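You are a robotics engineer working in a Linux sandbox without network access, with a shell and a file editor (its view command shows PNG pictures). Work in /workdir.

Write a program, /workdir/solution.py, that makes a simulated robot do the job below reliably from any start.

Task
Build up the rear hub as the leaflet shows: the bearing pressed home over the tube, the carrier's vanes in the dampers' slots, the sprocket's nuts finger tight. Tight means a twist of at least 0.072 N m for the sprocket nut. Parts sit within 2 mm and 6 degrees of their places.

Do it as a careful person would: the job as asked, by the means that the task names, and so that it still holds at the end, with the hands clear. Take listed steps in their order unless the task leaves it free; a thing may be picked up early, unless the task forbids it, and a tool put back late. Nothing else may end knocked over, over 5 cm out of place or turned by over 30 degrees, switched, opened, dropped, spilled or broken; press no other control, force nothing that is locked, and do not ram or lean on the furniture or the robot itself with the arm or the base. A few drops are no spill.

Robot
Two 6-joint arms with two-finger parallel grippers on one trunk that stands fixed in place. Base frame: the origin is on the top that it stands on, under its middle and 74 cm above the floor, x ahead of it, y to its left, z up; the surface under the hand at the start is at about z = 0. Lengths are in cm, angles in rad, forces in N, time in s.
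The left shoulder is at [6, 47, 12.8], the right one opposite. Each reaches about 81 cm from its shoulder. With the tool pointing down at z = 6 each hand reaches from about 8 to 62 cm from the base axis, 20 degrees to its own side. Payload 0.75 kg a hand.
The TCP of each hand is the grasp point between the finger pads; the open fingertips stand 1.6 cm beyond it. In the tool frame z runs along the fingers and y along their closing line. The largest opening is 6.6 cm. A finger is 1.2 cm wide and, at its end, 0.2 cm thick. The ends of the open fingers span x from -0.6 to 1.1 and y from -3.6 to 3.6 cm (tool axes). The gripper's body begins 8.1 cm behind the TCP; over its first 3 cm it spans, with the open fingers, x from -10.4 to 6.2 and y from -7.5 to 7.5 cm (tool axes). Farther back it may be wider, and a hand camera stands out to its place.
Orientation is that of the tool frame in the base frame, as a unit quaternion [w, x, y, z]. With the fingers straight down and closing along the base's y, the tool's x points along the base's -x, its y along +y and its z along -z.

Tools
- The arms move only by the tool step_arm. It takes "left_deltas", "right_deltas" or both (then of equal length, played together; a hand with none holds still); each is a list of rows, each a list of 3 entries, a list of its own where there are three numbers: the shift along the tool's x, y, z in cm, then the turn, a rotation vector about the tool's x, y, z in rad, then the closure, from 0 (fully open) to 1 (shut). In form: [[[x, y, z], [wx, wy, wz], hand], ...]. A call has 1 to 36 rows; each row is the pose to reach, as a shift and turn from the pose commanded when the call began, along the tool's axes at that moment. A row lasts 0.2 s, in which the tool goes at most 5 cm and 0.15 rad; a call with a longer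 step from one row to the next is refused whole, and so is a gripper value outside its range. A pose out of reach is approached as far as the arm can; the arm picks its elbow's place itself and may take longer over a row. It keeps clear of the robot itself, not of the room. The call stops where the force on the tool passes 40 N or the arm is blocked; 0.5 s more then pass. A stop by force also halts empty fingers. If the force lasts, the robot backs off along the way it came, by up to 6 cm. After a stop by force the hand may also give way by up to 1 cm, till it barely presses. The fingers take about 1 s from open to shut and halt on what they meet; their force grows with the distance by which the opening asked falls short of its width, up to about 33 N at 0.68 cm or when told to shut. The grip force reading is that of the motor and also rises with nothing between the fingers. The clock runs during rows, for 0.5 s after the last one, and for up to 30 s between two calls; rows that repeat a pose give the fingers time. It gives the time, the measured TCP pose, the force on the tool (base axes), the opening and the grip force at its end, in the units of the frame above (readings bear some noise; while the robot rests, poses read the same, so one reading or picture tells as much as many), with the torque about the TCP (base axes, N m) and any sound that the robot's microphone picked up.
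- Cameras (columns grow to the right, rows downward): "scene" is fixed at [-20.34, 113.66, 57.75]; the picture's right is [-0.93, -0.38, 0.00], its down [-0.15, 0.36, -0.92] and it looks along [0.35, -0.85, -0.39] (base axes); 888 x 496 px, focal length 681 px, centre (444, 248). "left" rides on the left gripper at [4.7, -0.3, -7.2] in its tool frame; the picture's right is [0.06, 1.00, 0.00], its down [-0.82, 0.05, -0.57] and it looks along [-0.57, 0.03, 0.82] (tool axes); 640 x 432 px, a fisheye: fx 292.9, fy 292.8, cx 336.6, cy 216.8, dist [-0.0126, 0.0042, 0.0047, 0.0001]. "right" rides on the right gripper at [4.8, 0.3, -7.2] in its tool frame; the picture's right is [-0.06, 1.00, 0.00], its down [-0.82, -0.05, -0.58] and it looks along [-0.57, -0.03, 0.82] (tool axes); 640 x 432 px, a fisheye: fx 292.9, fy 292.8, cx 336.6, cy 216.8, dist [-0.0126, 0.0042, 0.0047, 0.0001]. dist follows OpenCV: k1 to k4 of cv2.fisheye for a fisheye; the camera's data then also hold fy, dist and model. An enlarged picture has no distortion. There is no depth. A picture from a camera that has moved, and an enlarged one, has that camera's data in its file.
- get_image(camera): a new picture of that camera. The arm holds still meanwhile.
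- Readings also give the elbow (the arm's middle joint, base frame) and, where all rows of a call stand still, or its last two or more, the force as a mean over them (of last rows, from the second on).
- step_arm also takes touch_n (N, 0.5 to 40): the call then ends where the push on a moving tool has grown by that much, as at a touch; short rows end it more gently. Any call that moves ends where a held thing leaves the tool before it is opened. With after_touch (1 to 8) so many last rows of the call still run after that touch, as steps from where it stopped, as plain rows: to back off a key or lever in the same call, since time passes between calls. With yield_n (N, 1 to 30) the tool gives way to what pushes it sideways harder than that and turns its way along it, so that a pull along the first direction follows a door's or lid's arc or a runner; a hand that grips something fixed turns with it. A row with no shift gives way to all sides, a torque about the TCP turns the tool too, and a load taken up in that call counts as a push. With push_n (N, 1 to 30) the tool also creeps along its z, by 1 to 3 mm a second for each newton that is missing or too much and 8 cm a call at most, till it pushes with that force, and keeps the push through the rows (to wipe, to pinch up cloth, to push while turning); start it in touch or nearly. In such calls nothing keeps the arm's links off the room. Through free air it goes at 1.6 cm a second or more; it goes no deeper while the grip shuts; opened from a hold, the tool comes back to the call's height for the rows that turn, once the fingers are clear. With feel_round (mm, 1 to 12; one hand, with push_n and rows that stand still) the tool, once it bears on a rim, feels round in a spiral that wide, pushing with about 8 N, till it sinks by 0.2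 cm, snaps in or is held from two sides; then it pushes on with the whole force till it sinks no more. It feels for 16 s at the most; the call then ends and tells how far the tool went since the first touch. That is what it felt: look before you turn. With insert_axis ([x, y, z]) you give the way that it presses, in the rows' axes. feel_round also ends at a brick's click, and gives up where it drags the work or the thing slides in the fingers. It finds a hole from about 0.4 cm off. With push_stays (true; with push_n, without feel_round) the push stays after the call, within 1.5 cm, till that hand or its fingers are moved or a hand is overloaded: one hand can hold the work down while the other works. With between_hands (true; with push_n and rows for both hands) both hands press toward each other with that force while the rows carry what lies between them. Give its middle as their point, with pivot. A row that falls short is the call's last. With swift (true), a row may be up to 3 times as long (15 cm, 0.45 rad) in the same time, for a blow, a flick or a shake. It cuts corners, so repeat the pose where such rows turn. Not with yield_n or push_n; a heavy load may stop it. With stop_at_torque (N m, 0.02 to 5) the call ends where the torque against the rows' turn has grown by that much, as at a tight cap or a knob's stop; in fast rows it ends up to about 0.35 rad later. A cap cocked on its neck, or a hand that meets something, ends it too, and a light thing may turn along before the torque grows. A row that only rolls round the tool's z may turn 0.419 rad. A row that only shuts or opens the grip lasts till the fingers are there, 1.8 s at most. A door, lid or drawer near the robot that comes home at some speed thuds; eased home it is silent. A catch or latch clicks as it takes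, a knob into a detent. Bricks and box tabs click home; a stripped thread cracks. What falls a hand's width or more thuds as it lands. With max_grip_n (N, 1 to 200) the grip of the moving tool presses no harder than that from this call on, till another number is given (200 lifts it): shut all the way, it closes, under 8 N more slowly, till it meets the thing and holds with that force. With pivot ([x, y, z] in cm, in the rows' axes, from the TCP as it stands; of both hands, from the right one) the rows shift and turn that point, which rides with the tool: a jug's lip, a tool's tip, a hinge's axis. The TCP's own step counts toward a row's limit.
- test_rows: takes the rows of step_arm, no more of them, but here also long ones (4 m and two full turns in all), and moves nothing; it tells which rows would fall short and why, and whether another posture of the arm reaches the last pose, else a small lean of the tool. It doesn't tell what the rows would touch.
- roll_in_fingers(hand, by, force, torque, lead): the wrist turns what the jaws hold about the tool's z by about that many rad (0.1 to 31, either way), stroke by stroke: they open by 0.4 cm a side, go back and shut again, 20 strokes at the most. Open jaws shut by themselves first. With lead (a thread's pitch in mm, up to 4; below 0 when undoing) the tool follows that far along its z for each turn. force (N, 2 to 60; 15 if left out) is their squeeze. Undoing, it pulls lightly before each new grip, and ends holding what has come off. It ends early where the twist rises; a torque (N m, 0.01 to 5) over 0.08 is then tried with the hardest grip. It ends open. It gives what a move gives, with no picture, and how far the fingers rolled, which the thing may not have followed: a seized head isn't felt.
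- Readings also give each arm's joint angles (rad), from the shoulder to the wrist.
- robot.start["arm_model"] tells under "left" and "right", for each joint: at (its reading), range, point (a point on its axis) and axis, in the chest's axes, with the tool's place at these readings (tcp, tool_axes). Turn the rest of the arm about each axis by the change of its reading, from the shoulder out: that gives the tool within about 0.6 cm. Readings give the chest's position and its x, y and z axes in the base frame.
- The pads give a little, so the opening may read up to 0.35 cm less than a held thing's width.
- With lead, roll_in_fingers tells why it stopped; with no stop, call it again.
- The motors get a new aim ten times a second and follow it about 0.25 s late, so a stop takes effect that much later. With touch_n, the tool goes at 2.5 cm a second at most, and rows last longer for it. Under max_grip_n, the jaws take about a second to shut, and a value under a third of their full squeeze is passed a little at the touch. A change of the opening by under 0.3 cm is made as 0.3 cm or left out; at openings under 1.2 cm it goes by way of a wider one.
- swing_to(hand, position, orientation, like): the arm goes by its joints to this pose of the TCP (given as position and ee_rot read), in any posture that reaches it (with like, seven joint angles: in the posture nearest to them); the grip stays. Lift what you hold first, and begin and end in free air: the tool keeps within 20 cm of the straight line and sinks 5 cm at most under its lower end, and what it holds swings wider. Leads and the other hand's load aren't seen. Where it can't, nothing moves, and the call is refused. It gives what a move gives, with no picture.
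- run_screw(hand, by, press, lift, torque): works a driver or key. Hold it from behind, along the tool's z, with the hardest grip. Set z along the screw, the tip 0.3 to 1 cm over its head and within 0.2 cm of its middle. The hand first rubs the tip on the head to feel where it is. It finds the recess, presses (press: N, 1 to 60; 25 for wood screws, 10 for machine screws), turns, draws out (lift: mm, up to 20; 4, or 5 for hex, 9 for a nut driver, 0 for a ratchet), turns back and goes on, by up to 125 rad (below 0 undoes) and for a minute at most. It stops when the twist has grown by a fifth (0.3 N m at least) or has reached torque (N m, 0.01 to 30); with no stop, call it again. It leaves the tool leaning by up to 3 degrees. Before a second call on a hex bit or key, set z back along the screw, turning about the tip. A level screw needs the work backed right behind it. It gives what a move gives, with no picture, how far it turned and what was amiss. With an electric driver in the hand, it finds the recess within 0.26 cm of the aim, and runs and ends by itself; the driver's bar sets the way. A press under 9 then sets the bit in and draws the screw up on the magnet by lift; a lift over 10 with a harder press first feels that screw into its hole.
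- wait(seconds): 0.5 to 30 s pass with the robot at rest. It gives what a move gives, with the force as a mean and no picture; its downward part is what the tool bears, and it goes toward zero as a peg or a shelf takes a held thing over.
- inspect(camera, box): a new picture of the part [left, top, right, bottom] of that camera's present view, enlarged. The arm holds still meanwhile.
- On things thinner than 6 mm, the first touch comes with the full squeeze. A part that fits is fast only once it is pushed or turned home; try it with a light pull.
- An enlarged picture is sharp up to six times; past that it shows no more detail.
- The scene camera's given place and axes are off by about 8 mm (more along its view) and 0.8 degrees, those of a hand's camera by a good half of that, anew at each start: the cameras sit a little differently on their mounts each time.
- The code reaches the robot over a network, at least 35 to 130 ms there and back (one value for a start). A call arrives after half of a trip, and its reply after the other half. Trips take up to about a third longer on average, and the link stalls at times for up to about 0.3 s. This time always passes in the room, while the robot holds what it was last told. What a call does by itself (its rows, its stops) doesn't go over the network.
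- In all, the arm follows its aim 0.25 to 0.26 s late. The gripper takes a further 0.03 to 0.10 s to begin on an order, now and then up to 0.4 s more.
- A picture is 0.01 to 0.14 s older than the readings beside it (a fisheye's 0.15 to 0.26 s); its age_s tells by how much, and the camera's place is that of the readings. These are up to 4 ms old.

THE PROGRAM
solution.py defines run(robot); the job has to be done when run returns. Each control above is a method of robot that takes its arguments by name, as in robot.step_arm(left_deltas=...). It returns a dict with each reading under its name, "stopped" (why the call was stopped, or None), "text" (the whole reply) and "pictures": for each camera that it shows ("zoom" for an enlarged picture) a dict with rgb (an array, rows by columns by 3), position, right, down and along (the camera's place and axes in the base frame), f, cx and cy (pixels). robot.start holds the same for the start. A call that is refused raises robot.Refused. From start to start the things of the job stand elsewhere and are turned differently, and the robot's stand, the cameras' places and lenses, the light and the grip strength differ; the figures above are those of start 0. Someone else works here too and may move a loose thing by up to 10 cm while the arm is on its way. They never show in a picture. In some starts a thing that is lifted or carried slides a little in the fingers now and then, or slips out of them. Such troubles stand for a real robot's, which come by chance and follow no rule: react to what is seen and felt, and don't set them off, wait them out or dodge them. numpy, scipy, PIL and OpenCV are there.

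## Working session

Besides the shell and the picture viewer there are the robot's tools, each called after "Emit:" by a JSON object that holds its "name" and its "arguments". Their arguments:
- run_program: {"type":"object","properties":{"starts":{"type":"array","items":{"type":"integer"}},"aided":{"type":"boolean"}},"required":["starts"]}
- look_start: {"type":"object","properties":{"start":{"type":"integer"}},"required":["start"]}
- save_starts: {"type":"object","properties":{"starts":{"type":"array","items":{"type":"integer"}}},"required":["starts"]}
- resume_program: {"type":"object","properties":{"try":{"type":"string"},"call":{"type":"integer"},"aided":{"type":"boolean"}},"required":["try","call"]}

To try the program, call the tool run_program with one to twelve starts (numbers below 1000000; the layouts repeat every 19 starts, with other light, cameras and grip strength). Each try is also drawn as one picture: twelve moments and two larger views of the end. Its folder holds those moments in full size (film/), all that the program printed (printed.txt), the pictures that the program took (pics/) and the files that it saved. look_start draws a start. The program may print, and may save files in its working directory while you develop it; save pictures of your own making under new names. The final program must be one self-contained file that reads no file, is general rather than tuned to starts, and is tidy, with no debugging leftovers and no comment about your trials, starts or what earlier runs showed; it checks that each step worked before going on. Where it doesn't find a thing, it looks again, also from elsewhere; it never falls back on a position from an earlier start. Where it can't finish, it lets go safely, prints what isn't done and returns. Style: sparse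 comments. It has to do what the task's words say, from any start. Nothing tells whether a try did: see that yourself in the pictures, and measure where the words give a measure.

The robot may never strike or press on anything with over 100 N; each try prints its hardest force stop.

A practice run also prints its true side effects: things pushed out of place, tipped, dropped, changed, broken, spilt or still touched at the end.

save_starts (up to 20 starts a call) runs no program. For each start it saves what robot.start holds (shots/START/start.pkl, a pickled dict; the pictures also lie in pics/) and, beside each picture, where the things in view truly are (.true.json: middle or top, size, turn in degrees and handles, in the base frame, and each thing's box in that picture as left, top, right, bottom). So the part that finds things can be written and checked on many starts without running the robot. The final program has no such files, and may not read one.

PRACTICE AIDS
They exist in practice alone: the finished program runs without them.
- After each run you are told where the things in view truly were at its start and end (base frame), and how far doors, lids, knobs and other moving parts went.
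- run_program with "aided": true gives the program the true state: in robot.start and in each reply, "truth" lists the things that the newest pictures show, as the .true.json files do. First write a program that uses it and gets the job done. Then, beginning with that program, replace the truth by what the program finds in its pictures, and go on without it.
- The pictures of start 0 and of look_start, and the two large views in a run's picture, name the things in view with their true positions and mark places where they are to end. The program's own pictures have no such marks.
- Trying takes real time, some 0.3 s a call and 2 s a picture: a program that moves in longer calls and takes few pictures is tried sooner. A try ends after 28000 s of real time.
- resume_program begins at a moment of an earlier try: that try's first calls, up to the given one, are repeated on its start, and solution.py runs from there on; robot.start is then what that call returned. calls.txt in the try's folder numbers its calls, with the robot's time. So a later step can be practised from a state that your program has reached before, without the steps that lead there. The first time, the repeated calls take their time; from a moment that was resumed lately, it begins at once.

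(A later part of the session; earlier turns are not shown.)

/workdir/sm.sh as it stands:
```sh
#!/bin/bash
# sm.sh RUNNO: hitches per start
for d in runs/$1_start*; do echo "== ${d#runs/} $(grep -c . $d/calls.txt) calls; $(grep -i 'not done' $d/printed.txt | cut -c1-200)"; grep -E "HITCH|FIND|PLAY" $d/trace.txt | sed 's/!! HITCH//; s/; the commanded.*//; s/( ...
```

Emit:
{"name": "run_program", "arguments": {"starts": [228,231,234,238,239,240,241,242,243,244,245,246], "aided": true}}

```text
start 228: the program ran to its end; ended at 1267 s after 776 calls; force stops 0; side effects: none; picture: runs/034_start228/film.png
truly, at the start (base frame, cm): rear wheel hub middle [18.5, 12.8, 3.5], turned -74.0 degrees; distance tube middle [13.0, -8.6, 2.4], turned -28.0 degrees; rubber damper middle [33.8, 3.6, 1.2], turned 88.0 degrees; rubber damper middle [43.2, -25.4, 1.2], turned -170.0 degrees; rubber damper middle [20.3, -9.3, 1.2], turned -175.0 degrees; rubber damper middle [19.3, -19.1, 1.2], turned 21.0 degrees; sprocket carrier middle [34.4, -8.1, 2.3], turned 16.0 degrees; rear sprocket middle [34.5, 31.0, 2.5], turned -90.0 degrees; wheel bearing middle [12.2, -0.6, 0.6], turned 30.0 degrees; sprocket nut middle [40.8, 13.2, 0.5], turned -57.0 degrees; sprocket nut middle [24.0, 36.5, 0.5], turned 72.0 degrees; sprocket nut middle [26.9, 26.0, 0.5], turned 120.0 degrees; sprocket nut middle [41.7, 22.3, 0.5], turned 8.0 degrees; leaflet middle [57.9, 3.2, 13.3], turned -96.0 degrees
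truly, at the end (base frame, cm): rear wheel hub middle [21.1, 0.3, 3.5], turned -78.0 degrees; distance tube middle [21.2, 0.4, 3.4], turned -34.0 degrees; rubber damper middle [20.2, 4.1, 5.8], turned 102.0 degrees; rubber damper middle [17.3, -0.5, 5.8], turned -168.0 degrees; rubber damper middle [21.9, -3.5, 5.8], turned -78.0 degrees; rubber damper middle [24.8, 1.1, 5.8], turned 12.0 degrees; sprocket carrier middle [21.1, 0.2, 7.7], turned 12.0 degrees; rear sprocket middle [21.1, 0.3, 8.0], turned -169.0 degrees; wheel bearing middle [21.1, 0.3, 6.5], turned 32.0 degrees; sprocket nut middle [17.3, 2.7, 8.8], turned -119.0 degrees; sprocket nut middle [18.6, -3.5, 8.8], turned 3.0 degrees; sprocket nut middle [24.9, -2.2, 8.8], turned 1.0 degrees; sprocket nut middle [23.6, 4.0, 8.8], turned 2.0 degrees
calls 776 hitches 4

start 231: the program did not end by itself; ended at 301 s after 183 calls; force stops 0; side effects: none; picture: runs/034_start231/film.png
truly, at the start (base frame, cm): rear wheel hub middle [38.1, -6.7, 3.5], turned -86.0 degrees; distance tube middle [18.9, -40.2, 2.4], turned -139.0 degrees; rubber damper middle [21.2, -11.9, 1.2], turned 30.0 degrees; rubber damper middle [13.7, -27.3, 1.2], turned -137.0 degrees; rubber damper middle [32.2, -44.4, 1.2], turned 146.0 degrees; rubber damper middle [43.1, -42.5, 1.2], turned -24.0 degrees; sprocket carrier middle [32.2, -26.4, 2.3], turned -88.0 degrees; rear sprocket middle [34.5, 11.0, 2.5], turned -90.0 degrees; wheel bearing middle [20.4, 7.0, 0.6], turned -113.0 degrees; sprocket nut middle [44.0, 12.6, 0.5], turned 75.0 degrees; sprocket nut middle [18.7, -4.5, 0.5], turned 8.0 degrees; sprocket nut middle [14.1, -17.6, 0.5], turned 151.0 degrees; sprocket nut middle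 [36.5, 23.5, 0.5], turned -96.0 degrees; leaflet middle [57.5, -12.7, 13.3], turned -92.0 degrees
truly, at the end (base frame, cm): rear wheel hub middle [20.5, -0.3, 3.5], turned -88.0 degrees; distance tube middle [22.0, -41.5, 0.8], turned -109.0 degrees; rubber damper middle [20.4, -19.6, 1.2], turned 5.0 degrees; rubber damper middle [13.7, -27.3, 1.2], turned -137.0 degrees; rubber damper middle [32.2, -44.4, 1.2], turned 146.0 degrees; rubber damper middle [43.1, -42.5, 1.2], turned -24.0 degrees; sprocket carrier middle [32.2, -26.4, 2.3], turned -88.0 degrees; rear sprocket middle [34.5, 11.0, 2.5], turned -90.0 degrees; wheel bearing middle [25.6, 7.1, 0.6], turned -146.0 degrees; sprocket nut middle [44.0, 12.6, 0.5], turned 75.0 degrees; sprocket nut middle [11.8, 12.0, 0.5], turned 24.0 degrees; sprocket nut middle [14.1, -17.6, 0.5], turned 151.0 degrees; sprocket nut middle [36.5, 23.5, 0.5], turned -96.0 degrees; leaflet middle [57.5, -12.7, 13.3], turned -92.0 degrees

start 234: the program ran to its end; ended at 1259 s after 766 calls; force stops 0; side effects: none; picture: runs/034_start234/film.png
truly, at the start (base frame, cm): rear wheel hub middle [27.5, 6.0, 3.5], turned -80.0 degrees; distance tube middle [20.5, -8.3, 2.4], turned 4.0 degrees; rubber damper middle [28.7, -28.6, 1.2], turned 147.0 degrees; rubber damper middle [13.2, -29.7, 1.2], turned 88.0 degrees; rubber damper middle [48.9, -26.6, 1.2], turned -113.0 degrees; rubber damper middle [7.7, -12.3, 1.2], turned -134.0 degrees; sprocket carrier middle [39.5, -11.8, 2.3], turned -77.0 degrees; rear sprocket middle [34.5, 26.0, 2.5], turned -90.0 degrees; wheel bearing middle [43.5, -34.9, 0.6], turned 125.0 degrees; sprocket nut middle [20.1, 33.7, 0.5], turned 14.0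 degrees; sprocket nut middle [36.4, 18.5, 0.5], turned -49.0 degrees; sprocket nut middle [11.3, -3.9, 0.5], turned 103.0 degrees; sprocket nut middle [10.6, 20.2, 0.5], turned 57.0 degrees; leaflet middle [59.6, 13.6, 13.3], turned -93.0 degrees
truly, at the end (base frame, cm): rear wheel hub middle [23.2, -0.6, 3.5], turned -89.0 degrees; distance tube middle [23.1, -0.7, 3.4], turned 33.0 degrees; rubber damper middle [23.1, 3.2, 5.8], turned 91.0 degrees; rubber damper middle [19.3, -0.7, 5.8], turned -179.0 degrees; sprocket carrier middle [23.1, -0.7, 7.7], turned -89.0 degrees; rear sprocket middle [23.2, -0.7, 8.0], turned -179.0 degrees; wheel bearing middle [23.2, -0.6, 6.5], turned 174.0 degrees; sprocket nut middle [19.9, 2.4, 8.8], turned -8.0 degrees; sprocket nut middle [20.0, -4.0, 8.8], turned 87.0 degrees; sprocket nut middle [26.4, -3.8, 8.8], turned 141.0 degrees; sprocket nut middle [26.3, 2.5, 8.8], turned 82.0 degrees
calls 766 hitches 1

start 238: the program ran to its end; ended at 423 s after 214 calls; force stops 0; side effects: none; picture: runs/034_start238/film.png
truly, at the start (base frame, cm): rear wheel hub middle [13.7, 13.1, 3.5], turned 103.0 degrees; distance tube middle [34.7, -44.5, 2.4], turned 24.0 degrees; rubber damper middle [20.7, -5.0, 1.2], turned 152.0 degrees; rubber damper middle [8.9, -8.2, 1.2], turned -148.0 degrees; rubber damper middle [50.5, -38.1, 1.2], turned -7.0 degrees; rubber damper middle [20.6, -25.7, 1.2], turned -124.0 degrees; sprocket carrier middle [39.3, -23.9, 2.3], turned 5.0 degrees; rear sprocket middle [39.5, 16.0, 2.5], turned -90.0 degrees; wheel bearing middle [36.8, -36.1, 0.6], turned 48.0 degrees; sprocket nut middle [29.1, 22.2, 0.5], turned 35.0 degrees; sprocket nut middle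 [45.3, 0.3, 0.5], turned 111.0 degrees; sprocket nut middle [32.7, 1.6, 0.5], turned -99.0 degrees; sprocket nut middle [22.9, 25.4, 0.5], turned 100.0 degrees; leaflet middle [65.4, -15.5, 13.3], turned -90.0 degrees
truly, at the end (base frame, cm): rear wheel hub middle [21.1, 0.4, 3.5], turned 114.0 degrees; distance tube middle [21.1, 0.3, 3.4], turned 93.0 degrees; rubber damper middle [11.3, -4.5, 1.2], turned 81.0 degrees; rubber damper middle [8.8, -8.3, 1.2], turned -144.0 degrees; rubber damper middle [50.5, -38.1, 1.2], turned -7.0 degrees; rubber damper middle [20.6, -25.7, 1.2], turned -124.0 degrees; sprocket carrier middle [39.3, -23.9, 2.3], turned 5.0 degrees; rear sprocket middle [39.5, 16.0, 2.5], turned -90.0 degrees; wheel bearing middle [21.1, 0.4, 6.6], turned 83.0 degrees; sprocket nut middle [29.1, 22.2, 0.5], turned 35.0 degrees; sprocket nut middle [45.3, 0.3, 0.5], turned 111.0 degrees; sprocket nut middle [33.5, 27.8, 0.5], turned -75.0 degrees; sprocket nut middle [22.9, 25.4, 0.5], turned 100.0 degrees
Not done: bearing, pressing the bearing, damper 1, damper 2, damper 3, damper 4, carrier, sprocket, nut 1, nut 2, nut 3, nut 4, centring the carrier (the bearing is out of reach)
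calls 214 hitches 15

start 239: the program ran to its end; ended at 1407 s after 836 calls; force stops 0; side effects: none; picture: runs/034_start239/film.png
truly, at the start (base frame, cm): rear wheel hub middle [30.0, -5.1, 3.5], turned -86.0 degrees; distance tube middle [38.5, -43.3, 2.4], turned 158.0 degrees; rubber damper middle [21.8, -19.2, 1.2], turned 24.0 degrees; rubber damper middle [21.5, -31.1, 1.2], turned -180.0 degrees; rubber damper middle [43.9, -7.6, 1.2], turned 159.0 degrees; rubber damper middle [22.5, -40.8, 1.2], turned -70.0 degrees; sprocket carrier middle [44.2, -23.7, 2.3], turned 36.0 degrees; rear sprocket middle [39.5, 16.0, 2.5], turned -90.0 degrees; wheel bearing middle [39.1, -37.7, 0.6], turned 180.0 degrees; sprocket nut middle [19.0, -0.6, 0.5], turned -120.0 degrees; sprocket nut middle [52.6, 5.4, 0.5], turned -4.0 degrees; sprocket nut middle [15.4, -0.5, 0.5], turned 110.0 degrees; sprocket nut middle [27.6, 31.5, 0.5], turned 124.0 degrees; leaflet middle [66.3, -1.7, 13.3], turned -89.0 degrees
truly, at the end (base frame, cm): rear wheel hub middle [20.1, 0.4, 3.5], turned -89.0 degrees; distance tube middle [20.0, 0.5, 3.4], turned -139.0 degrees; rubber damper middle [20.1, -3.4, 5.8], turned -89.0 degrees; rubber damper middle [16.2, 0.4, 5.8], turned -179.0 degrees; rubber damper middle [20.0, 4.3, 5.8], turned 91.0 degrees; rubber damper middle [23.9, 0.6, 5.8], turned 1.0 degrees; sprocket carrier middle [20.1, 0.4, 7.7], turned 91.0 degrees; rear sprocket middle [20.1, 0.4, 8.0], turned -179.0 degrees; wheel bearing middle [20.1, 0.4, 6.5], turned -116.0 degrees; sprocket nut middle [23.2, 3.7, 8.8], turned -154.0 degrees; sprocket nut middle [23.4, -2.7, 8.8], turned -56.0 degrees; sprocket nut middle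 [16.9, 3.5, 8.8], turned -9.0 degrees; sprocket nut middle [17.0, -2.9, 8.8], turned 53.0 degrees
calls 836 hitches 4

start 240: the program ran to its end; ended at 1188 s after 752 calls; force stops 0; side effects: none; picture: runs/034_start240/film.png
truly, at the start (base frame, cm): rear wheel hub middle [32.9, 3.6, 3.5], turned 92.0 degrees; distance tube middle [31.1, -33.2, 2.4], turned -149.0 degrees; rubber damper middle [45.7, -34.7, 1.2], turned 89.0 degrees; rubber damper middle [19.6, -13.0, 1.2], turned -8.0 degrees; rubber damper middle [21.0, -29.3, 1.2], turned -55.0 degrees; rubber damper middle [40.5, -40.8, 1.2], turned 89.0 degrees; sprocket carrier middle [31.9, -15.6, 2.3], turned -78.0 degrees; rear sprocket middle [34.5, 21.0, 2.5], turned -90.0 degrees; wheel bearing middle [20.3, 0.4, 0.6], turned 46.0 degrees; sprocket nut middle [15.7, 22.7, 0.5], turned -117.0 degrees; sprocket nut middle [14.8, 1.0, 0.5], turned 144.0 degrees; sprocket nut middle [34.6, 28.4, 0.5], turned 147.0 degrees; sprocket nut middle [21.9, 6.4, 0.5], turned -68.0 degrees; leaflet middle [57.5, -6.3, 13.3], turned -80.0 degrees
truly, at the end (base frame, cm): rear wheel hub middle [23.2, -1.2, 3.5], turned 91.0 degrees; distance tube middle [23.2, -1.3, 3.4], turned -112.0 degrees; rubber damper middle [23.2, 2.7, 5.8], turned 91.0 degrees; rubber damper middle [27.1, -1.1, 5.8], turned 1.0 degrees; rubber damper middle [23.2, -5.0, 5.8], turned -89.0 degrees; rubber damper middle [19.3, -1.2, 5.8], turned -180.0 degrees; sprocket carrier middle [23.2, -1.1, 7.7], turned -89.0 degrees; rear sprocket middle [23.2, -1.1, 8.0], turned 180.0 degrees; wheel bearing middle [23.2, -1.2, 6.5], turned -64.0 degrees; sprocket nut middle [20.0, -4.3, 8.8], turned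 -147.0 degrees; sprocket nut middle [20.0, 2.1, 8.8], turned 138.0 degrees; sprocket nut middle [34.6, 28.4, 0.5], turned 147.0 degrees; sprocket nut middle [26.3, 2.1, 8.8], turned -99.0 degrees
Not done: nut 4, centring the carrier (the nut is out of reach)
calls 752 hitches 18

start 241: the program ran to its end; ended at 1058 s after 635 calls; force stops 0; side effects: none; picture: runs/034_start241/film.png
truly, at the start (base frame, cm): rear wheel hub middle [19.3, -0.2, 3.5], turned 176.0 degrees; rubber damper middle [47.4, -37.0, 1.2], turned -77.0 degrees; rubber damper middle [35.0, -36.6, 1.2], turned -162.0 degrees; rubber damper middle [41.1, -18.0, 1.2], turned 111.0 degrees; rubber damper middle [23.7, -30.5, 1.2], turned -132.0 degrees; sprocket carrier middle [44.3, -2.8, 2.3], turned -151.0 degrees; rear sprocket middle [39.5, 26.0, 2.5], turned -90.0 degrees; wheel bearing middle [21.9, -13.5, 0.6], turned -117.0 degrees; sprocket nut middle [23.4, 25.9, 0.5], turned 176.0 degrees; sprocket nut middle [42.7, 40.9, 0.5], turned 16.0 degrees; sprocket nut middle [27.1, 26.6, 0.5], turned 117.0 degrees; sprocket nut middle [26.1, 32.8, 0.5], turned 144.0 degrees; leaflet middle [67.2, 6.6, 13.3], turned -90.0 degrees
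truly, at the end (base frame, cm): rear wheel hub middle [19.2, -0.2, 3.5], turned 176.0 degrees; rubber damper middle [23.1, -0.5, 5.8], turned -4.0 degrees; rubber damper middle [19.5, 3.6, 5.8], turned 85.0 degrees; rubber damper middle [15.4, 0.1, 5.8], turned 176.0 degrees; rubber damper middle [18.9, -4.0, 5.8], turned -94.0 degrees; sprocket carrier middle [19.2, -0.1, 7.7], turned -94.0 degrees; rear sprocket middle [19.2, -0.2, 8.0], turned 176.0 degrees; wheel bearing middle [19.2, -0.2, 6.5], turned -126.0 degrees; sprocket nut middle [16.3, 3.3, 8.8], turned 139.0 degrees; sprocket nut middle [22.6, 2.8, 8.8], turned -42.0 degrees; sprocket nut middle [15.8, -3.1, 8.8], turned 80.0 degrees; sprocket nut middle [22.1, -3.5, 8.8], turned 18.0 degrees
calls 635 hitches 0

start 242: the program did not end by itself; ended at 365 s after 238 calls; force stops 0; side effects: none; picture: runs/034_start242/film.png
truly, at the start (base frame, cm): rear wheel hub middle [25.8, -7.9, 3.5], turned 112.0 degrees; distance tube middle [16.9, -21.1, 2.4], turned 180.0 degrees; rubber damper middle [24.0, -38.6, 1.2], turned -100.0 degrees; rubber damper middle [36.2, -39.9, 1.2], turned -42.0 degrees; rubber damper middle [20.6, -47.1, 1.2], turned 106.0 degrees; rubber damper middle [37.6, -59.9, 1.2], turned -14.0 degrees; sprocket carrier middle [34.2, -25.8, 2.3], turned 178.0 degrees; rear sprocket middle [34.5, 11.0, 2.5], turned -90.0 degrees; wheel bearing middle [5.5, -26.6, 0.6], turned -72.0 degrees; sprocket nut middle [22.8, 16.6, 0.5], turned 21.0 degrees; sprocket nut middle [18.8, 25.5, 0.5], turned -95.0 degrees; sprocket nut middle [39.4, -13.5, 0.5], turned 166.0 degrees; sprocket nut middle [40.2, -3.0, 0.5], turned -93.0 degrees; leaflet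 middle [54.4, -6.5, 13.3], turned -90.0 degrees
truly, at the end (base frame, cm): rear wheel hub middle [22.9, -1.8, 3.5], turned 113.0 degrees; distance tube middle [23.0, -1.7, 3.4], turned 176.0 degrees; rubber damper middle [24.4, -5.4, 5.8], turned -69.0 degrees; rubber damper middle [36.2, -39.9, 1.2], turned -42.0 degrees; rubber damper middle [19.3, -3.3, 5.8], turned -156.0 degrees; sprocket carrier middle [34.2, -25.8, 2.3], turned 178.0 degrees; rear sprocket middle [34.5, 11.0, 2.5], turned -90.0 degrees; wheel bearing middle [22.9, -1.8, 6.5], turned -98.0 degrees; sprocket nut middle [22.8, 16.6, 0.5], turned 21.0 degrees; sprocket nut middle [18.8, 25.5, 0.5], turned -95.0 degrees; sprocket nut middle [39.4, -13.5, 0.5], turned 166.0 degrees; sprocket nut middle [40.2, -3.0, 0.5], turned -93.0 degrees; leaflet middle [54.4, -6.5, 13.3], turned -90.0 degrees

start 243: the program ran to its end; ended at 438 s after 218 calls; force stops 0; side effects: none; picture: runs/034_start243/film.png
truly, at the start (base frame, cm): rear wheel hub middle [34.0, 0.1, 3.5], turned 90.0 degrees; distance tube middle [26.3, 10.5, 2.4], turned -97.0 degrees; rubber damper middle [40.8, -31.4, 1.2], turned 115.0 degrees; rubber damper middle [17.8, -31.9, 1.2], turned 69.0 degrees; rubber damper middle [11.7, -13.9, 1.2], turned 96.0 degrees; rubber damper middle [38.1, -41.0, 1.2], turned -53.0 degrees; sprocket carrier middle [40.0, -18.4, 2.3], turned 83.0 degrees; rear sprocket middle [39.5, 21.0, 2.5], turned -90.0 degrees; wheel bearing middle [48.4, -5.9, 0.6], turned 140.0 degrees; sprocket nut middle [23.1, 27.7, 0.5], turned -107.0 degrees; sprocket nut middle [18.3, 9.3, 0.5], turned 147.0 degrees; sprocket nut middle [22.7, -0.6, 0.5], turned -95.0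 degrees; sprocket nut middle [47.1, 1.9, 0.5], turned 151.0 degrees; leaflet middle [67.4, 5.9, 13.3], turned -91.0 degrees
truly, at the end (base frame, cm): rear wheel hub middle [23.7, -1.9, 3.5], turned 85.0 degrees; distance tube middle [23.6, -1.9, 3.4], turned -109.0 degrees; rubber damper middle [40.8, -31.4, 1.2], turned 115.0 degrees; rubber damper middle [17.8, -31.9, 1.2], turned 69.0 degrees; rubber damper middle [11.7, -13.9, 1.2], turned 96.0 degrees; rubber damper middle [38.1, -41.0, 1.2], turned -53.0 degrees; sprocket carrier middle [40.0, -18.4, 2.3], turned 83.0 degrees; rear sprocket middle [39.5, 21.0, 2.5], turned -90.0 degrees; wheel bearing middle [23.7, -1.9, 6.6], turned -180.0 degrees; sprocket nut middle [23.1, 27.7, 0.5], turned -107.0 degrees; sprocket nut middle [18.3, 9.3, 0.5], turned 147.0 degrees; sprocket nut middle [12.1, 9.9, 0.5], turned -157.0 degrees; sprocket nut middle [47.1, 1.9, 0.5], turned 151.0 degrees
Not done: bearing, pressing the bearing, damper 1, damper 2, damper 3, damper 4, carrier, sprocket, nut 1, nut 2, nut 3, nut 4, centring the carrier (the bearing is out of reach)
calls 218 hitches 15

start 244: the program ran to its end; ended at 1168 s after 728 calls; force stops 0; side effects: none; picture: runs/034_start244/film.png
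truly, at the start (base frame, cm): rear wheel hub middle [31.7, 10.5, 3.5], turned -91.0 degrees; distance tube middle [46.1, 17.4, 2.4], turned -43.0 degrees; rubber damper middle [31.4, -38.8, 1.2], turned -91.0 degrees; rubber damper middle [29.3, -13.2, 1.2], turned -50.0 degrees; rubber damper middle [35.7, -27.5, 1.2], turned -150.0 degrees; rubber damper middle [59.6, -26.0, 1.2], turned -37.0 degrees; sprocket carrier middle [43.0, -8.2, 2.3], turned -88.0 degrees; rear sprocket middle [39.5, 31.0, 2.5], turned -90.0 degrees; wheel bearing middle [14.7, -8.4, 0.6], turned 29.0 degrees; sprocket nut middle [20.7, 12.4, 0.5], turned -149.0 degrees; sprocket nut middle [21.0, 31.5, 0.5], turned 105.0 degrees; sprocket nut middle [44.9, 46.3, 0.5], turned -72.0 degrees; sprocket nut middle [9.1, 29.2, 0.5], turned -98.0 degrees; leaflet middle [64.6, 9.3, 13.3], turned -94.0 degrees
truly, at the end (base frame, cm): rear wheel hub middle [22.5, -0.3, 3.5], turned -102.0 degrees; distance tube middle [22.5, -0.3, 3.4], turned -80.0 degrees; rubber damper middle [21.7, -4.1, 5.8], turned -102.0 degrees; rubber damper middle [18.7, 0.6, 5.8], turned 168.0 degrees; rubber damper middle [23.3, 3.5, 5.8], turned 78.0 degrees; sprocket carrier middle [22.6, -0.3, 7.7], turned -102.0 degrees; rear sprocket middle [22.6, -0.3, 8.0], turned 169.0 degrees; sprocket nut middle [25.0, -4.0, 8.8], turned -172.0 degrees; sprocket nut middle [20.1, 3.5, 8.8], turned 72.0 degrees; sprocket nut middle [26.3, 2.2, 8.8], turned -168.0 degrees; sprocket nut middle [18.8, -2.7, 8.8], turned -112.0 degrees
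calls 728 hitches 2

start 245: the program ran to its end; ended at 1189 s after 700 calls; force stops 0; side effects: none; picture: runs/034_start245/film.png
truly, at the start (base frame, cm): rear wheel hub middle [27.1, 7.1, 3.5], turned -6.0 degrees; distance tube middle [17.5, 18.7, 2.4], turned -109.0 degrees; rubber damper middle [52.3, -38.6, 1.2], turned 159.0 degrees; rubber damper middle [25.2, -34.0, 1.2], turned -123.0 degrees; rubber damper middle [35.9, -32.9, 1.2], turned 10.0 degrees; rubber damper middle [21.9, -23.5, 1.2], turned 176.0 degrees; sprocket carrier middle [40.9, -18.3, 2.3], turned -94.0 degrees; rear sprocket middle [39.5, 26.0, 2.5], turned -90.0 degrees; wheel bearing middle [22.8, -8.8, 0.6], turned -60.0 degrees; sprocket nut middle [21.4, 37.6, 0.5], turned 116.0 degrees; sprocket nut middle [14.9, 7.0, 0.5], turned 78.0 degrees; sprocket nut middle [52.7, 23.5, 0.5], turned 93.0 degrees; sprocket nut middle [25.8, 23.1, 0.5], turned 143.0 degrees; leaflet middle [61.7, -1.5, 13.3], turned -87.0 degrees
truly, at the end (base frame, cm): rear wheel hub middle [23.4, -2.1, 3.5], turned -17.0 degrees; distance tube middle [23.4, -2.1, 3.4], turned -122.0 degrees; rubber damper middle [27.2, -3.2, 5.8], turned -17.0 degrees; rubber damper middle [24.6, 1.6, 5.8], turned 72.0 degrees; rubber damper middle [19.7, -0.9, 5.8], turned 162.0 degrees; sprocket carrier middle [23.4, -2.0, 7.7], turned -107.0 degrees; rear sprocket middle [23.4, -2.0, 8.0], turned 163.0 degrees; wheel bearing middle [23.4, -2.1, 6.5], turned 140.0 degrees; sprocket nut middle [21.4, 2.0, 8.8], turned 63.0 degrees; sprocket nut middle [19.5, -4.1, 8.8], turned 25.0 degrees; sprocket nut middle [25.5, -6.0, 8.8], turned 91.0 degrees; sprocket nut middle [27.4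, 0.1, 8.8], turned 122.0 degrees
calls 700 hitches 2

start 246: the program ran to its end; ended at 1227 s after 750 calls; force stops 0; side effects: none; picture: runs/034_start246/film.png
truly, at the start (base frame, cm): rear wheel hub middle [40.1, -2.6, 3.5], turned -9.0 degrees; distance tube middle [33.2, -47.1, 2.4], turned -108.0 degrees; rubber damper middle [14.5, -12.7, 1.2], turned 136.0 degrees; rubber damper middle [24.7, -25.1, 1.2], turned -34.0 degrees; rubber damper middle [41.4, -37.0, 1.2], turned 85.0 degrees; rubber damper middle [24.8, -36.9, 1.2], turned 158.0 degrees; sprocket carrier middle [41.9, -20.2, 2.3], turned -6.0 degrees; rear sprocket middle [39.5, 16.0, 2.5], turned -90.0 degrees; wheel bearing middle [42.6, -53.1, 0.6], turned 18.0 degrees; sprocket nut middle [22.5, -3.5, 0.5], turned -87.0 degrees; sprocket nut middle [23.6, 4.1, 0.5], turned -121.0 degrees; sprocket nut middle [9.1, 10.2, 0.5], turned 53.0 degrees; sprocket nut middle [26.9, -2.7, 0.5], turned 166.0 degrees; leaflet middle [65.8, -7.4, 13.3], turned -86.0 degrees
truly, at the end (base frame, cm): rear wheel hub middle [23.9, -0.8, 3.5], turned -12.0 degrees; distance tube middle [23.9, -0.7, 3.4], turned -31.0 degrees; rubber damper middle [23.1, -4.6, 5.8], turned -103.0 degrees; rubber damper middle [27.7, -1.7, 5.8], turned -13.0 degrees; rubber damper middle [24.8, 2.9, 5.8], turned 77.0 degrees; rubber damper middle [20.1, 0.1, 5.8], turned 168.0 degrees; sprocket carrier middle [23.9, -0.8, 7.7], turned -12.0 degrees; rear sprocket middle [23.9, -0.8, 8.0], turned -103.0 degrees; wheel bearing middle [23.9, -0.8, 6.5], turned 92.0 degrees; sprocket nut middle [21.5, 3.0, 8.8], turned -82.0 degrees; sprocket nut middle [27.7, 1.6, 8.8], turned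 -112.0 degrees; sprocket nut middle [26.4, -4.6, 8.8], turned 37.0 degrees; sprocket nut middle [20.1, -3.3, 8.8], turned 160.0 degrees
calls 750 hitches 1
```

```bash
cd /workdir; ./sm.sh 034 7; for n in 231 242; do tail -5 runs/034_start$n/trace.txt | cut -c1-170; cat runs/034_start$n/printed.txt | tail -5; tail -2 runs/034_start$n/calls.txt; ls -la --time-style=full-iso runs/034_start$n | awk '{print $7,$9}' | tr '\n' ' '; done; free -m
```

```text
== 034_start228 776 calls; 
 109 the bearing slipped out of the fingers
 123 FIND bearing (32.42 16.80 0.00 | 0.0 tilt 0.0)
 220 the damper slipped out of the fingers
 234 FIND damper (30.32 -26.26 0.00 | 163.8 tilt 0.0)
 242 the fingers have not got the damper
 246 the damper is not where it was
 735 PLAY [0.00 -0.00 -0.42 deg | -0.11 -0.13 0.00]
== 034_start231 183 calls; 
 80 the fingers have not got the bearing
 84 the bearing is not where it was
 175 the tube slipped out of the fingers
== 034_start234 766 calls; 
 222 the damper is not where it was
 743 PLAY [0.00 0.00 0.39 deg | 0.01 -0.17 0.00]
 765 PLAY [0.00 0.00 0.24 deg | 0.03 0.07 -0.00]
== 034_start238 214 calls; Not done: bearing, pressing the bearing, damper 1, damper 2, damper 3, damper 4, carrier, sprocket, nut 1, nut 2, nut 3, nut 4, centring the carrier (the bearing is out of reach)
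 99 the damper is not where it was
 174 the bearing is not in its seat
 186 FIND bearing askew (21.58 0.53 6.24 | -5.0 tilt 17.8)
 198 the fingers have not got the bearing
 210 the fingers have not got the bearing
 212 the bearing is out of reach
 213 the bearing is out of reach
== 034_start239 836 calls; 
 158 the bearing is not where it was
 291 the damper is not in its seat
 304 FIND damper askew (21.98 3.07 4.26 | 95.5 tilt 6.7)
 588 the fingers have not got the nut
 788 the fingers have not got the nut
 815 PLAY [-0.00 0.00 0.66 deg | 0.09 -0.13 -0.00]
 835 PLAY [-0.00 0.00 -0.06 deg | -0.02 -0.01 -0.00]
== 034_start240 752 calls; Not done: nut 4, centring the carrier (the nut is out of reach)
 165 the fingers have not got the bearing
 170 the bearing is not where it was
 245 the bearing does not go in
 249 the bearing cannot be put in from this grip
 750 FIND nut (34.94 28.20 0.00 | 26.2 tilt 0.0)
 750 the nut is out of reach
 751 the nut is out of reach
== 034_start241 635 calls; 
 613 PLAY [-0.00 -0.00 1.09 deg | 0.13 0.01 0.00]
 634 PLAY [-0.00 -0.00 -0.17 deg | -0.07 -0.01 0.00]
== 034_start242 238 calls; 
 232 the damper is not in its seat
== 034_start243 218 calls; Not done: bearing, pressing the bearing, damper 1, damper 2, damper 3, damper 4, carrier, sprocket, nut 1, nut 2, nut 3, nut 4, centring the carrier (the bearing is out of reach)
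 97 the hub is not where it was
 176 the bearing is not in its seat
 188 FIND bearing askew (23.60 -1.49 6.60 | -0.9 tilt 23.8)
 198 the fingers have not got the bearing
 214 the fingers have not got the bearing
 216 the bearing is out of reach
 217 the bearing is out of reach
== 034_start244 728 calls; 
 97 the hand does not get to its place
 267 the damper is not in its seat
 279 FIND damper fitted (19.03 0.57 4.61 | 166.9 tilt 0.0)
 710 PLAY [-0.00 -0.00 0.46 deg | 0.06 -0.10 0.00]
 727 PLAY [0.00 -0.00 -0.14 deg | -0.01 -0.06 0.00]
== 034_start245 700 calls; 
 75 the bearing is not where it was
 221 the damper is not in its seat
 233 FIND damper fitted (27.69 -2.55 4.51 | -16.4 tilt 0.0)
 684 PLAY [-0.00 -0.00 1.43 deg | 0.12 -0.02 0.00]
 699 PLAY [-0.00 -0.00 0.09 deg | -0.10 0.02 0.00]
== 034_start246 750 calls; 
 446 the fingers have not got the nut
 728 PLAY [-0.00 -0.00 1.82 deg | -0.05 -0.00 0.00]
 749 PLAY [0.00 -0.00 -0.01 deg | 0.02 0.03 0.00]
 167    match r tube 0.69 n116 [0.07 -0.36 -0.00 deg | -0.22 -0.06 0.32] true d(0.9 0.3) z[0.0, 4.8] yaw 0 tilt 0
 173    lower left 0.00 push 0.9
 174    grasped w 1.58 push 3.9 [0.00 0.00 0.00 deg | 0.08 0.00 -0.00]
 175 !! HITCH the tube slipped out of the fingers
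 177  LOOK FOR tube
182 300.9 s step_arm
183 301.0 s inspect
  09:33:25.291200982 . 09:24:01.131174011 .. 00:00:00.000000000 calls.txt 09:33:25.083200972 film 00:00:00.000000000 film.png 09:32:52.658444859 pics 09:23:58.199848965 printed.txt 09:23:57.853931460 solution.py 09:30:28.517327213 states.pkl 09:32:41.875198906 trace.txt  229    let go (24.26 -5.54 5.48 | -67.9 tilt 1.1) hand tilt 3
 232    match r damper 0.49 n128 [-0.34 -0.20 -1.09 deg | 0.09 -0.02 -0.06] true d(0.2 0.2) z[4.6, 7.0] yaw -0 tilt 0
 232 !! HITCH the damper is not in its seat
 232  LOOK FOR damper
 238    match r hub 0.64 n431 [-0.04 0.05 -0.01 deg | -0.06 -0.06 0.01] true d(0.2 0.2) z[0.0, 7.1] yaw 1 tilt 0
237 364.4 s step_arm
238 364.9 s inspect
  09:33:36.399201513 . 09:24:01.131174011 .. 00:00:00.000000000 calls.txt 09:33:34.791201436 film 00:00:00.000000000 film.png 09:33:07.753687683 pics 09:23:29.932918614 printed.txt 09:23:29.591021695 solution.py 09:32:02.951213420 states.pkl 09:33:08.035200157 trace.txt                total        used        free      shared  buff/cache   available
Mem:            3984         342        3614          13         258        3642
Swap:              0           0           0
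```

```bash
cd /workdir && t(){ echo "== $1"; awk -v a=$2 -v b=$3 '$1>=a && $1<=b' runs/034_start$1/trace.txt | grep -v lane | sed 's/  */ /g' | cut -c1-150; }; t 238 150 212; t 243 160 190; t 240 158 170; t 240 226 249; t 231 72 84
```

```text
== 238
 154 lower left 0.06 push 1.4
 155 grasped w 3.59 push 3.6 [0.00 0.00 0.00 deg | 0.02 0.00 -0.04]
 158 held 0.10/0.72 slid 0.04 [0.01 0.12 0.01 deg | 0.04 -0.01 -0.00] w 3.59 true d(-0.3 -0.1) z[9.7, 10.9] yaw 0 tilt 1
 159 match r hub 0.74 n315 [-0.27 -0.03 0.06 deg | -0.02 -0.02 -0.02] true d(-0.4 -0.0) z[0.0, 7.1] yaw -0 tilt 0
 168 held 0.11/0.76 slid 0.02 [-0.06 0.30 0.01 deg | 0.03 -0.01 0.01] w 3.59 true d(-0.4 -0.1) z[7.2, 8.4] yaw 0 tilt 0
 170 lower left 0.50 push 8.4
 171 feel z 7.05 : it sank and bears again, or is held from two sides; the commanded pose is now t
 171 let go (21.43 0.41 6.43 | 69.5 tilt 0.2) hand tilt 0
 174 match r bearing 0.29 n159 [-0.07 -0.13 -0.00 deg | -0.11 0.08 0.31] true d(-0.3 0.1) z[5.6, 8.3] yaw 0 tilt 18
 174 !! HITCH the bearing is not in its seat
 174 LOOK FOR bearing
 180 match r hub 0.69 n494 [-0.21 -0.02 -0.10 deg | -0.01 -0.00 0.03] true d(-0.4 -0.0) z[0.0, 7.1] yaw -0 tilt 0
 180 identify bearing 3 [21.5 0.4 4. ] 12.0 -> 0.32 ('(21.60 0.58 6.43 | -1.9 tilt 18.8)', 'true d(-0.4 -0.0) z[5.6, 8.3] yaw 0 tilt 18')
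 186 identify bearing 3 [21.5 0.4 7. ] 0.8 -> 0.42 ('(21.58 0.53 6.24 | -5.0 tilt 17.8)', 'true d(-0.4 0.0) z[5.6, 8.3] yaw 0 tilt 18')
 186 FIND bearing askew (21.58 0.53 6.24 | -5.0 tilt 17.8)
 186 GRASP bearing right (21.58 0.53 6.24 | -5.0 tilt 17.8) span 50 cost 0.7 q5 0.2 w 3.55/4.9 tilt 18
 188 match r bearing 0.78 n165 [-0.89 -0.43 0.00 deg | 0.02 0.06 0.06] true d(-0.4 -0.0) z[5.6, 8.3] yaw 0 tilt 18
 197 lower left -0.04 push 0.7
 198 !! HITCH the fingers have not got the bearing
 200 GRASP bearing right (21.59 0.57 6.32 | -5.1 tilt 17.3) span 50 cost 0.7 q5 0.2 w 3.55/4.9 tilt 3
 202 match r bearing 0.39 n160 [1.11 -3.83 0.01 deg | 0.11 0.07 -0.49] true d(-0.5 -0.2) z[6.0, 7.2] yaw 0 tilt 0
 209 lower left 0.12 push 6.8
 210 !! HITCH the fingers have not got the bearing
 212 !! HITCH the bearing is out of reach
== 243
 160 grasped w 3.58 push 1.4 [0.00 0.00 0.00 deg | -0.13 0.00 0.07]
 163 held 0.12/0.74 slid 0.11 [0.01 0.97 -0.01 deg | -0.14 0.00 0.15] w 3.58 true d(0.2 -0.1) z[10.9, 12.1] yaw 0 tilt 1
 164 match r hub 0.74 n301 [-0.14 0.01 -0.04 deg | -0.04 0.06 0.00] true d(0.1 -0.2) z[0.0, 7.1] yaw 0 tilt 0
 169 held 0.12/0.74 slid 0.02 [0.17 1.10 -0.03 deg | -0.14 0.01 0.16] w 3.58 true d(0.1 -0.1) z[7.6, 8.8] yaw 0 tilt 1
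 172 lower left 0.51 push 8.0
 173 feel z 7.20 
 173 let go (23.64 -1.60 6.70 | 61.3 tilt 0.4) hand tilt 10
 176 match r bearing 0.23 n157 [0.05 -0.07 0.00 deg | -0.36 -0.15 0.44] true d(0.0 -0.1) z[5.8, 8.4] yaw 0 tilt 24
 176 !! HITCH the bearing is not in its seat
 176 LOOK FOR bearing
 182 match r hub 0.72 n493 [-0.11 -0.07 0.43 deg | -0.13 -0.48 0.01] true d(0.2 -0.1) z[0.0, 7.1] yaw -0 tilt 0
 182 identify bearing 3 [23.7 -1.3 4. ] 12.0 -> 0.34 ('(23.58 -1.49 6.61 | -5.2 tilt 24.8)', 'true d(0.2 -0.1) z[5.8, 8.4] yaw 0 tilt 24')
 188 identify bearing 3 [23.5 -1.7 7.2] 0.8 -> 0.48 ('(23.60 -1.49 6.60 | -0.9 tilt 23.8)', 'true d(0.1 -0.1) z[5.8, 8.4] yaw 0 tilt 24')
 188 FIND bearing askew (23.60 -1.49 6.60 | -0.9 tilt 23.8)
 188 GRASP bearing right (23.60 -1.49 6.60 | -0.9 tilt 23.8) span 49 cost 1.4 q5 -0.1 w 3.55/4.9 tilt 9
 190 match r bearing 0.81 n172 [0.27 -0.50 0.00 deg | 0.01 0.01 -0.05] true d(0.1 -0.1) z[5.8, 8.4] yaw 0 tilt 24
== 240
 164 lower left -0.05 push 1.4
 165 !! HITCH the fingers have not got the bearing
 167 GRASP bearing left (19.09 -0.58 -0.07 | 0.0 tilt 0.0) span 49 cost 0.0 q5 -0.1 w 3.55/5.2 tilt 0
 170 match l bearing 0.01 n174 [-0.00 0.00 0.00 deg | -0.10 0.10 0.07] true d(-3.3 -1.9) z[0.0, 1.2] yaw 0 tilt 0
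 170 !! HITCH the bearing is not where it was
== 240
 227 lower left 0.04 push 1.7
 228 grasped w 3.60 push 4.2 [0.00 0.00 0.00 deg | -0.03 0.00 0.19]
 232 held 0.09/0.71 slid 0.12 [0.01 0.59 -0.00 deg | 0.00 0.00 0.29] w 3.60 true d(-0.2 0.1) z[10.3, 11.5] yaw 0 tilt 0
 233 match r hub 0.71 n282 [-0.13 -0.08 0.04 deg | 0.01 0.02 -0.01] true d(-0.1 0.1) z[0.0, 7.1] yaw 1 tilt 0
 239 held 0.09/0.72 slid 0.01 [0.08 0.72 0.00 deg | 0.00 0.00 0.30] w 3.60 true d(-0.2 0.1) z[7.6, 8.9] yaw 0 tilt 1
 243 lower left 0.51 push 8.2
 244 feel z 7.12 
 245 !! HITCH the bearing does not go in
 248 held 0.12/0.75 slid 0.40 [-0.45 -10.54 -0.05 deg | 0.14 -0.00 0.33] w 3.60 true d(-0.1 0.1) z[10.1, 12.3] yaw 0 tilt 12
 249 match r hub 0.73 n290 [-0.12 -0.11 0.24 deg | 0.04 -0.12 0.04] true d(-0.1 0.2) z[0.0, 7.1] yaw 0 tilt 0
 249 !! HITCH the bearing cannot be put in from this grip
 249 SET DOWN bearing
== 231
 72 match l sprocket 0.84 n413 [-0.55 -0.03 0.01 deg | 0.08 -0.09 -0.01] true d(-0.3 0.6) z[2.2, 2.8] yaw 1 tilt 0
 72 stock 18 missing []
 72 found hub(38,-7) car(32,-27) spr(35,10) tub(18,-40) bea(20,7) dam(21,-12) nut(18,-5) dam(13,-28) nut(14,-18) dam(43,-43) nut(37,23) dam(32,-45) nu
 72 STEP 1 insert ['tube'] t 0
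 72 GRASP bearing left (20.40 6.69 0.00 | -0.0 tilt 0.0) span 43 cost 0.0 q5 -0.0 w 3.55/5.2 tilt 0
 74 match l bearing 0.68 n173 [0.19 0.22 0.00 deg | 0.31 -0.01 -0.08] true d(4.5 -2.7) z[0.0, 1.2] yaw 0 tilt 0
 79 lower left -0.00 push 1.8
 80 !! HITCH the fingers have not got the bearing
 82 GRASP bearing left (20.71 6.67 -0.08 | 0.0 tilt 0.0) span 43 cost 0.0 q5 -0.0 w 3.55/5.2 tilt 0
 84 match l bearing 0.00 n174 [0.00 0.00 -0.00 deg | -0.00 -0.00 0.08] true d(7.1 -4.4) z[0.0, 1.2] yaw 0 tilt 0
 84 !! HITCH the bearing is not where it was
```

```bash
cd /workdir && wc -l src/* && cat mk.sh
```

```text
  333 src/a_geom.py
  206 src/b_view.py
   77 src/c_kin.py
  233 src/d_arm.py
   37 src/e_cal.py
  282 src/f_table.py
   72 src/g_grips.py
  331 src/h_bench.py
  385 src/i_job.py
 1956 total
#!/bin/bash
# mk.sh extra...  builds solution.py from src + extras
cd /workdir; cat src/[a-y]_*.py "$@" > solution.py; python3 -m py_compile solution.py
```

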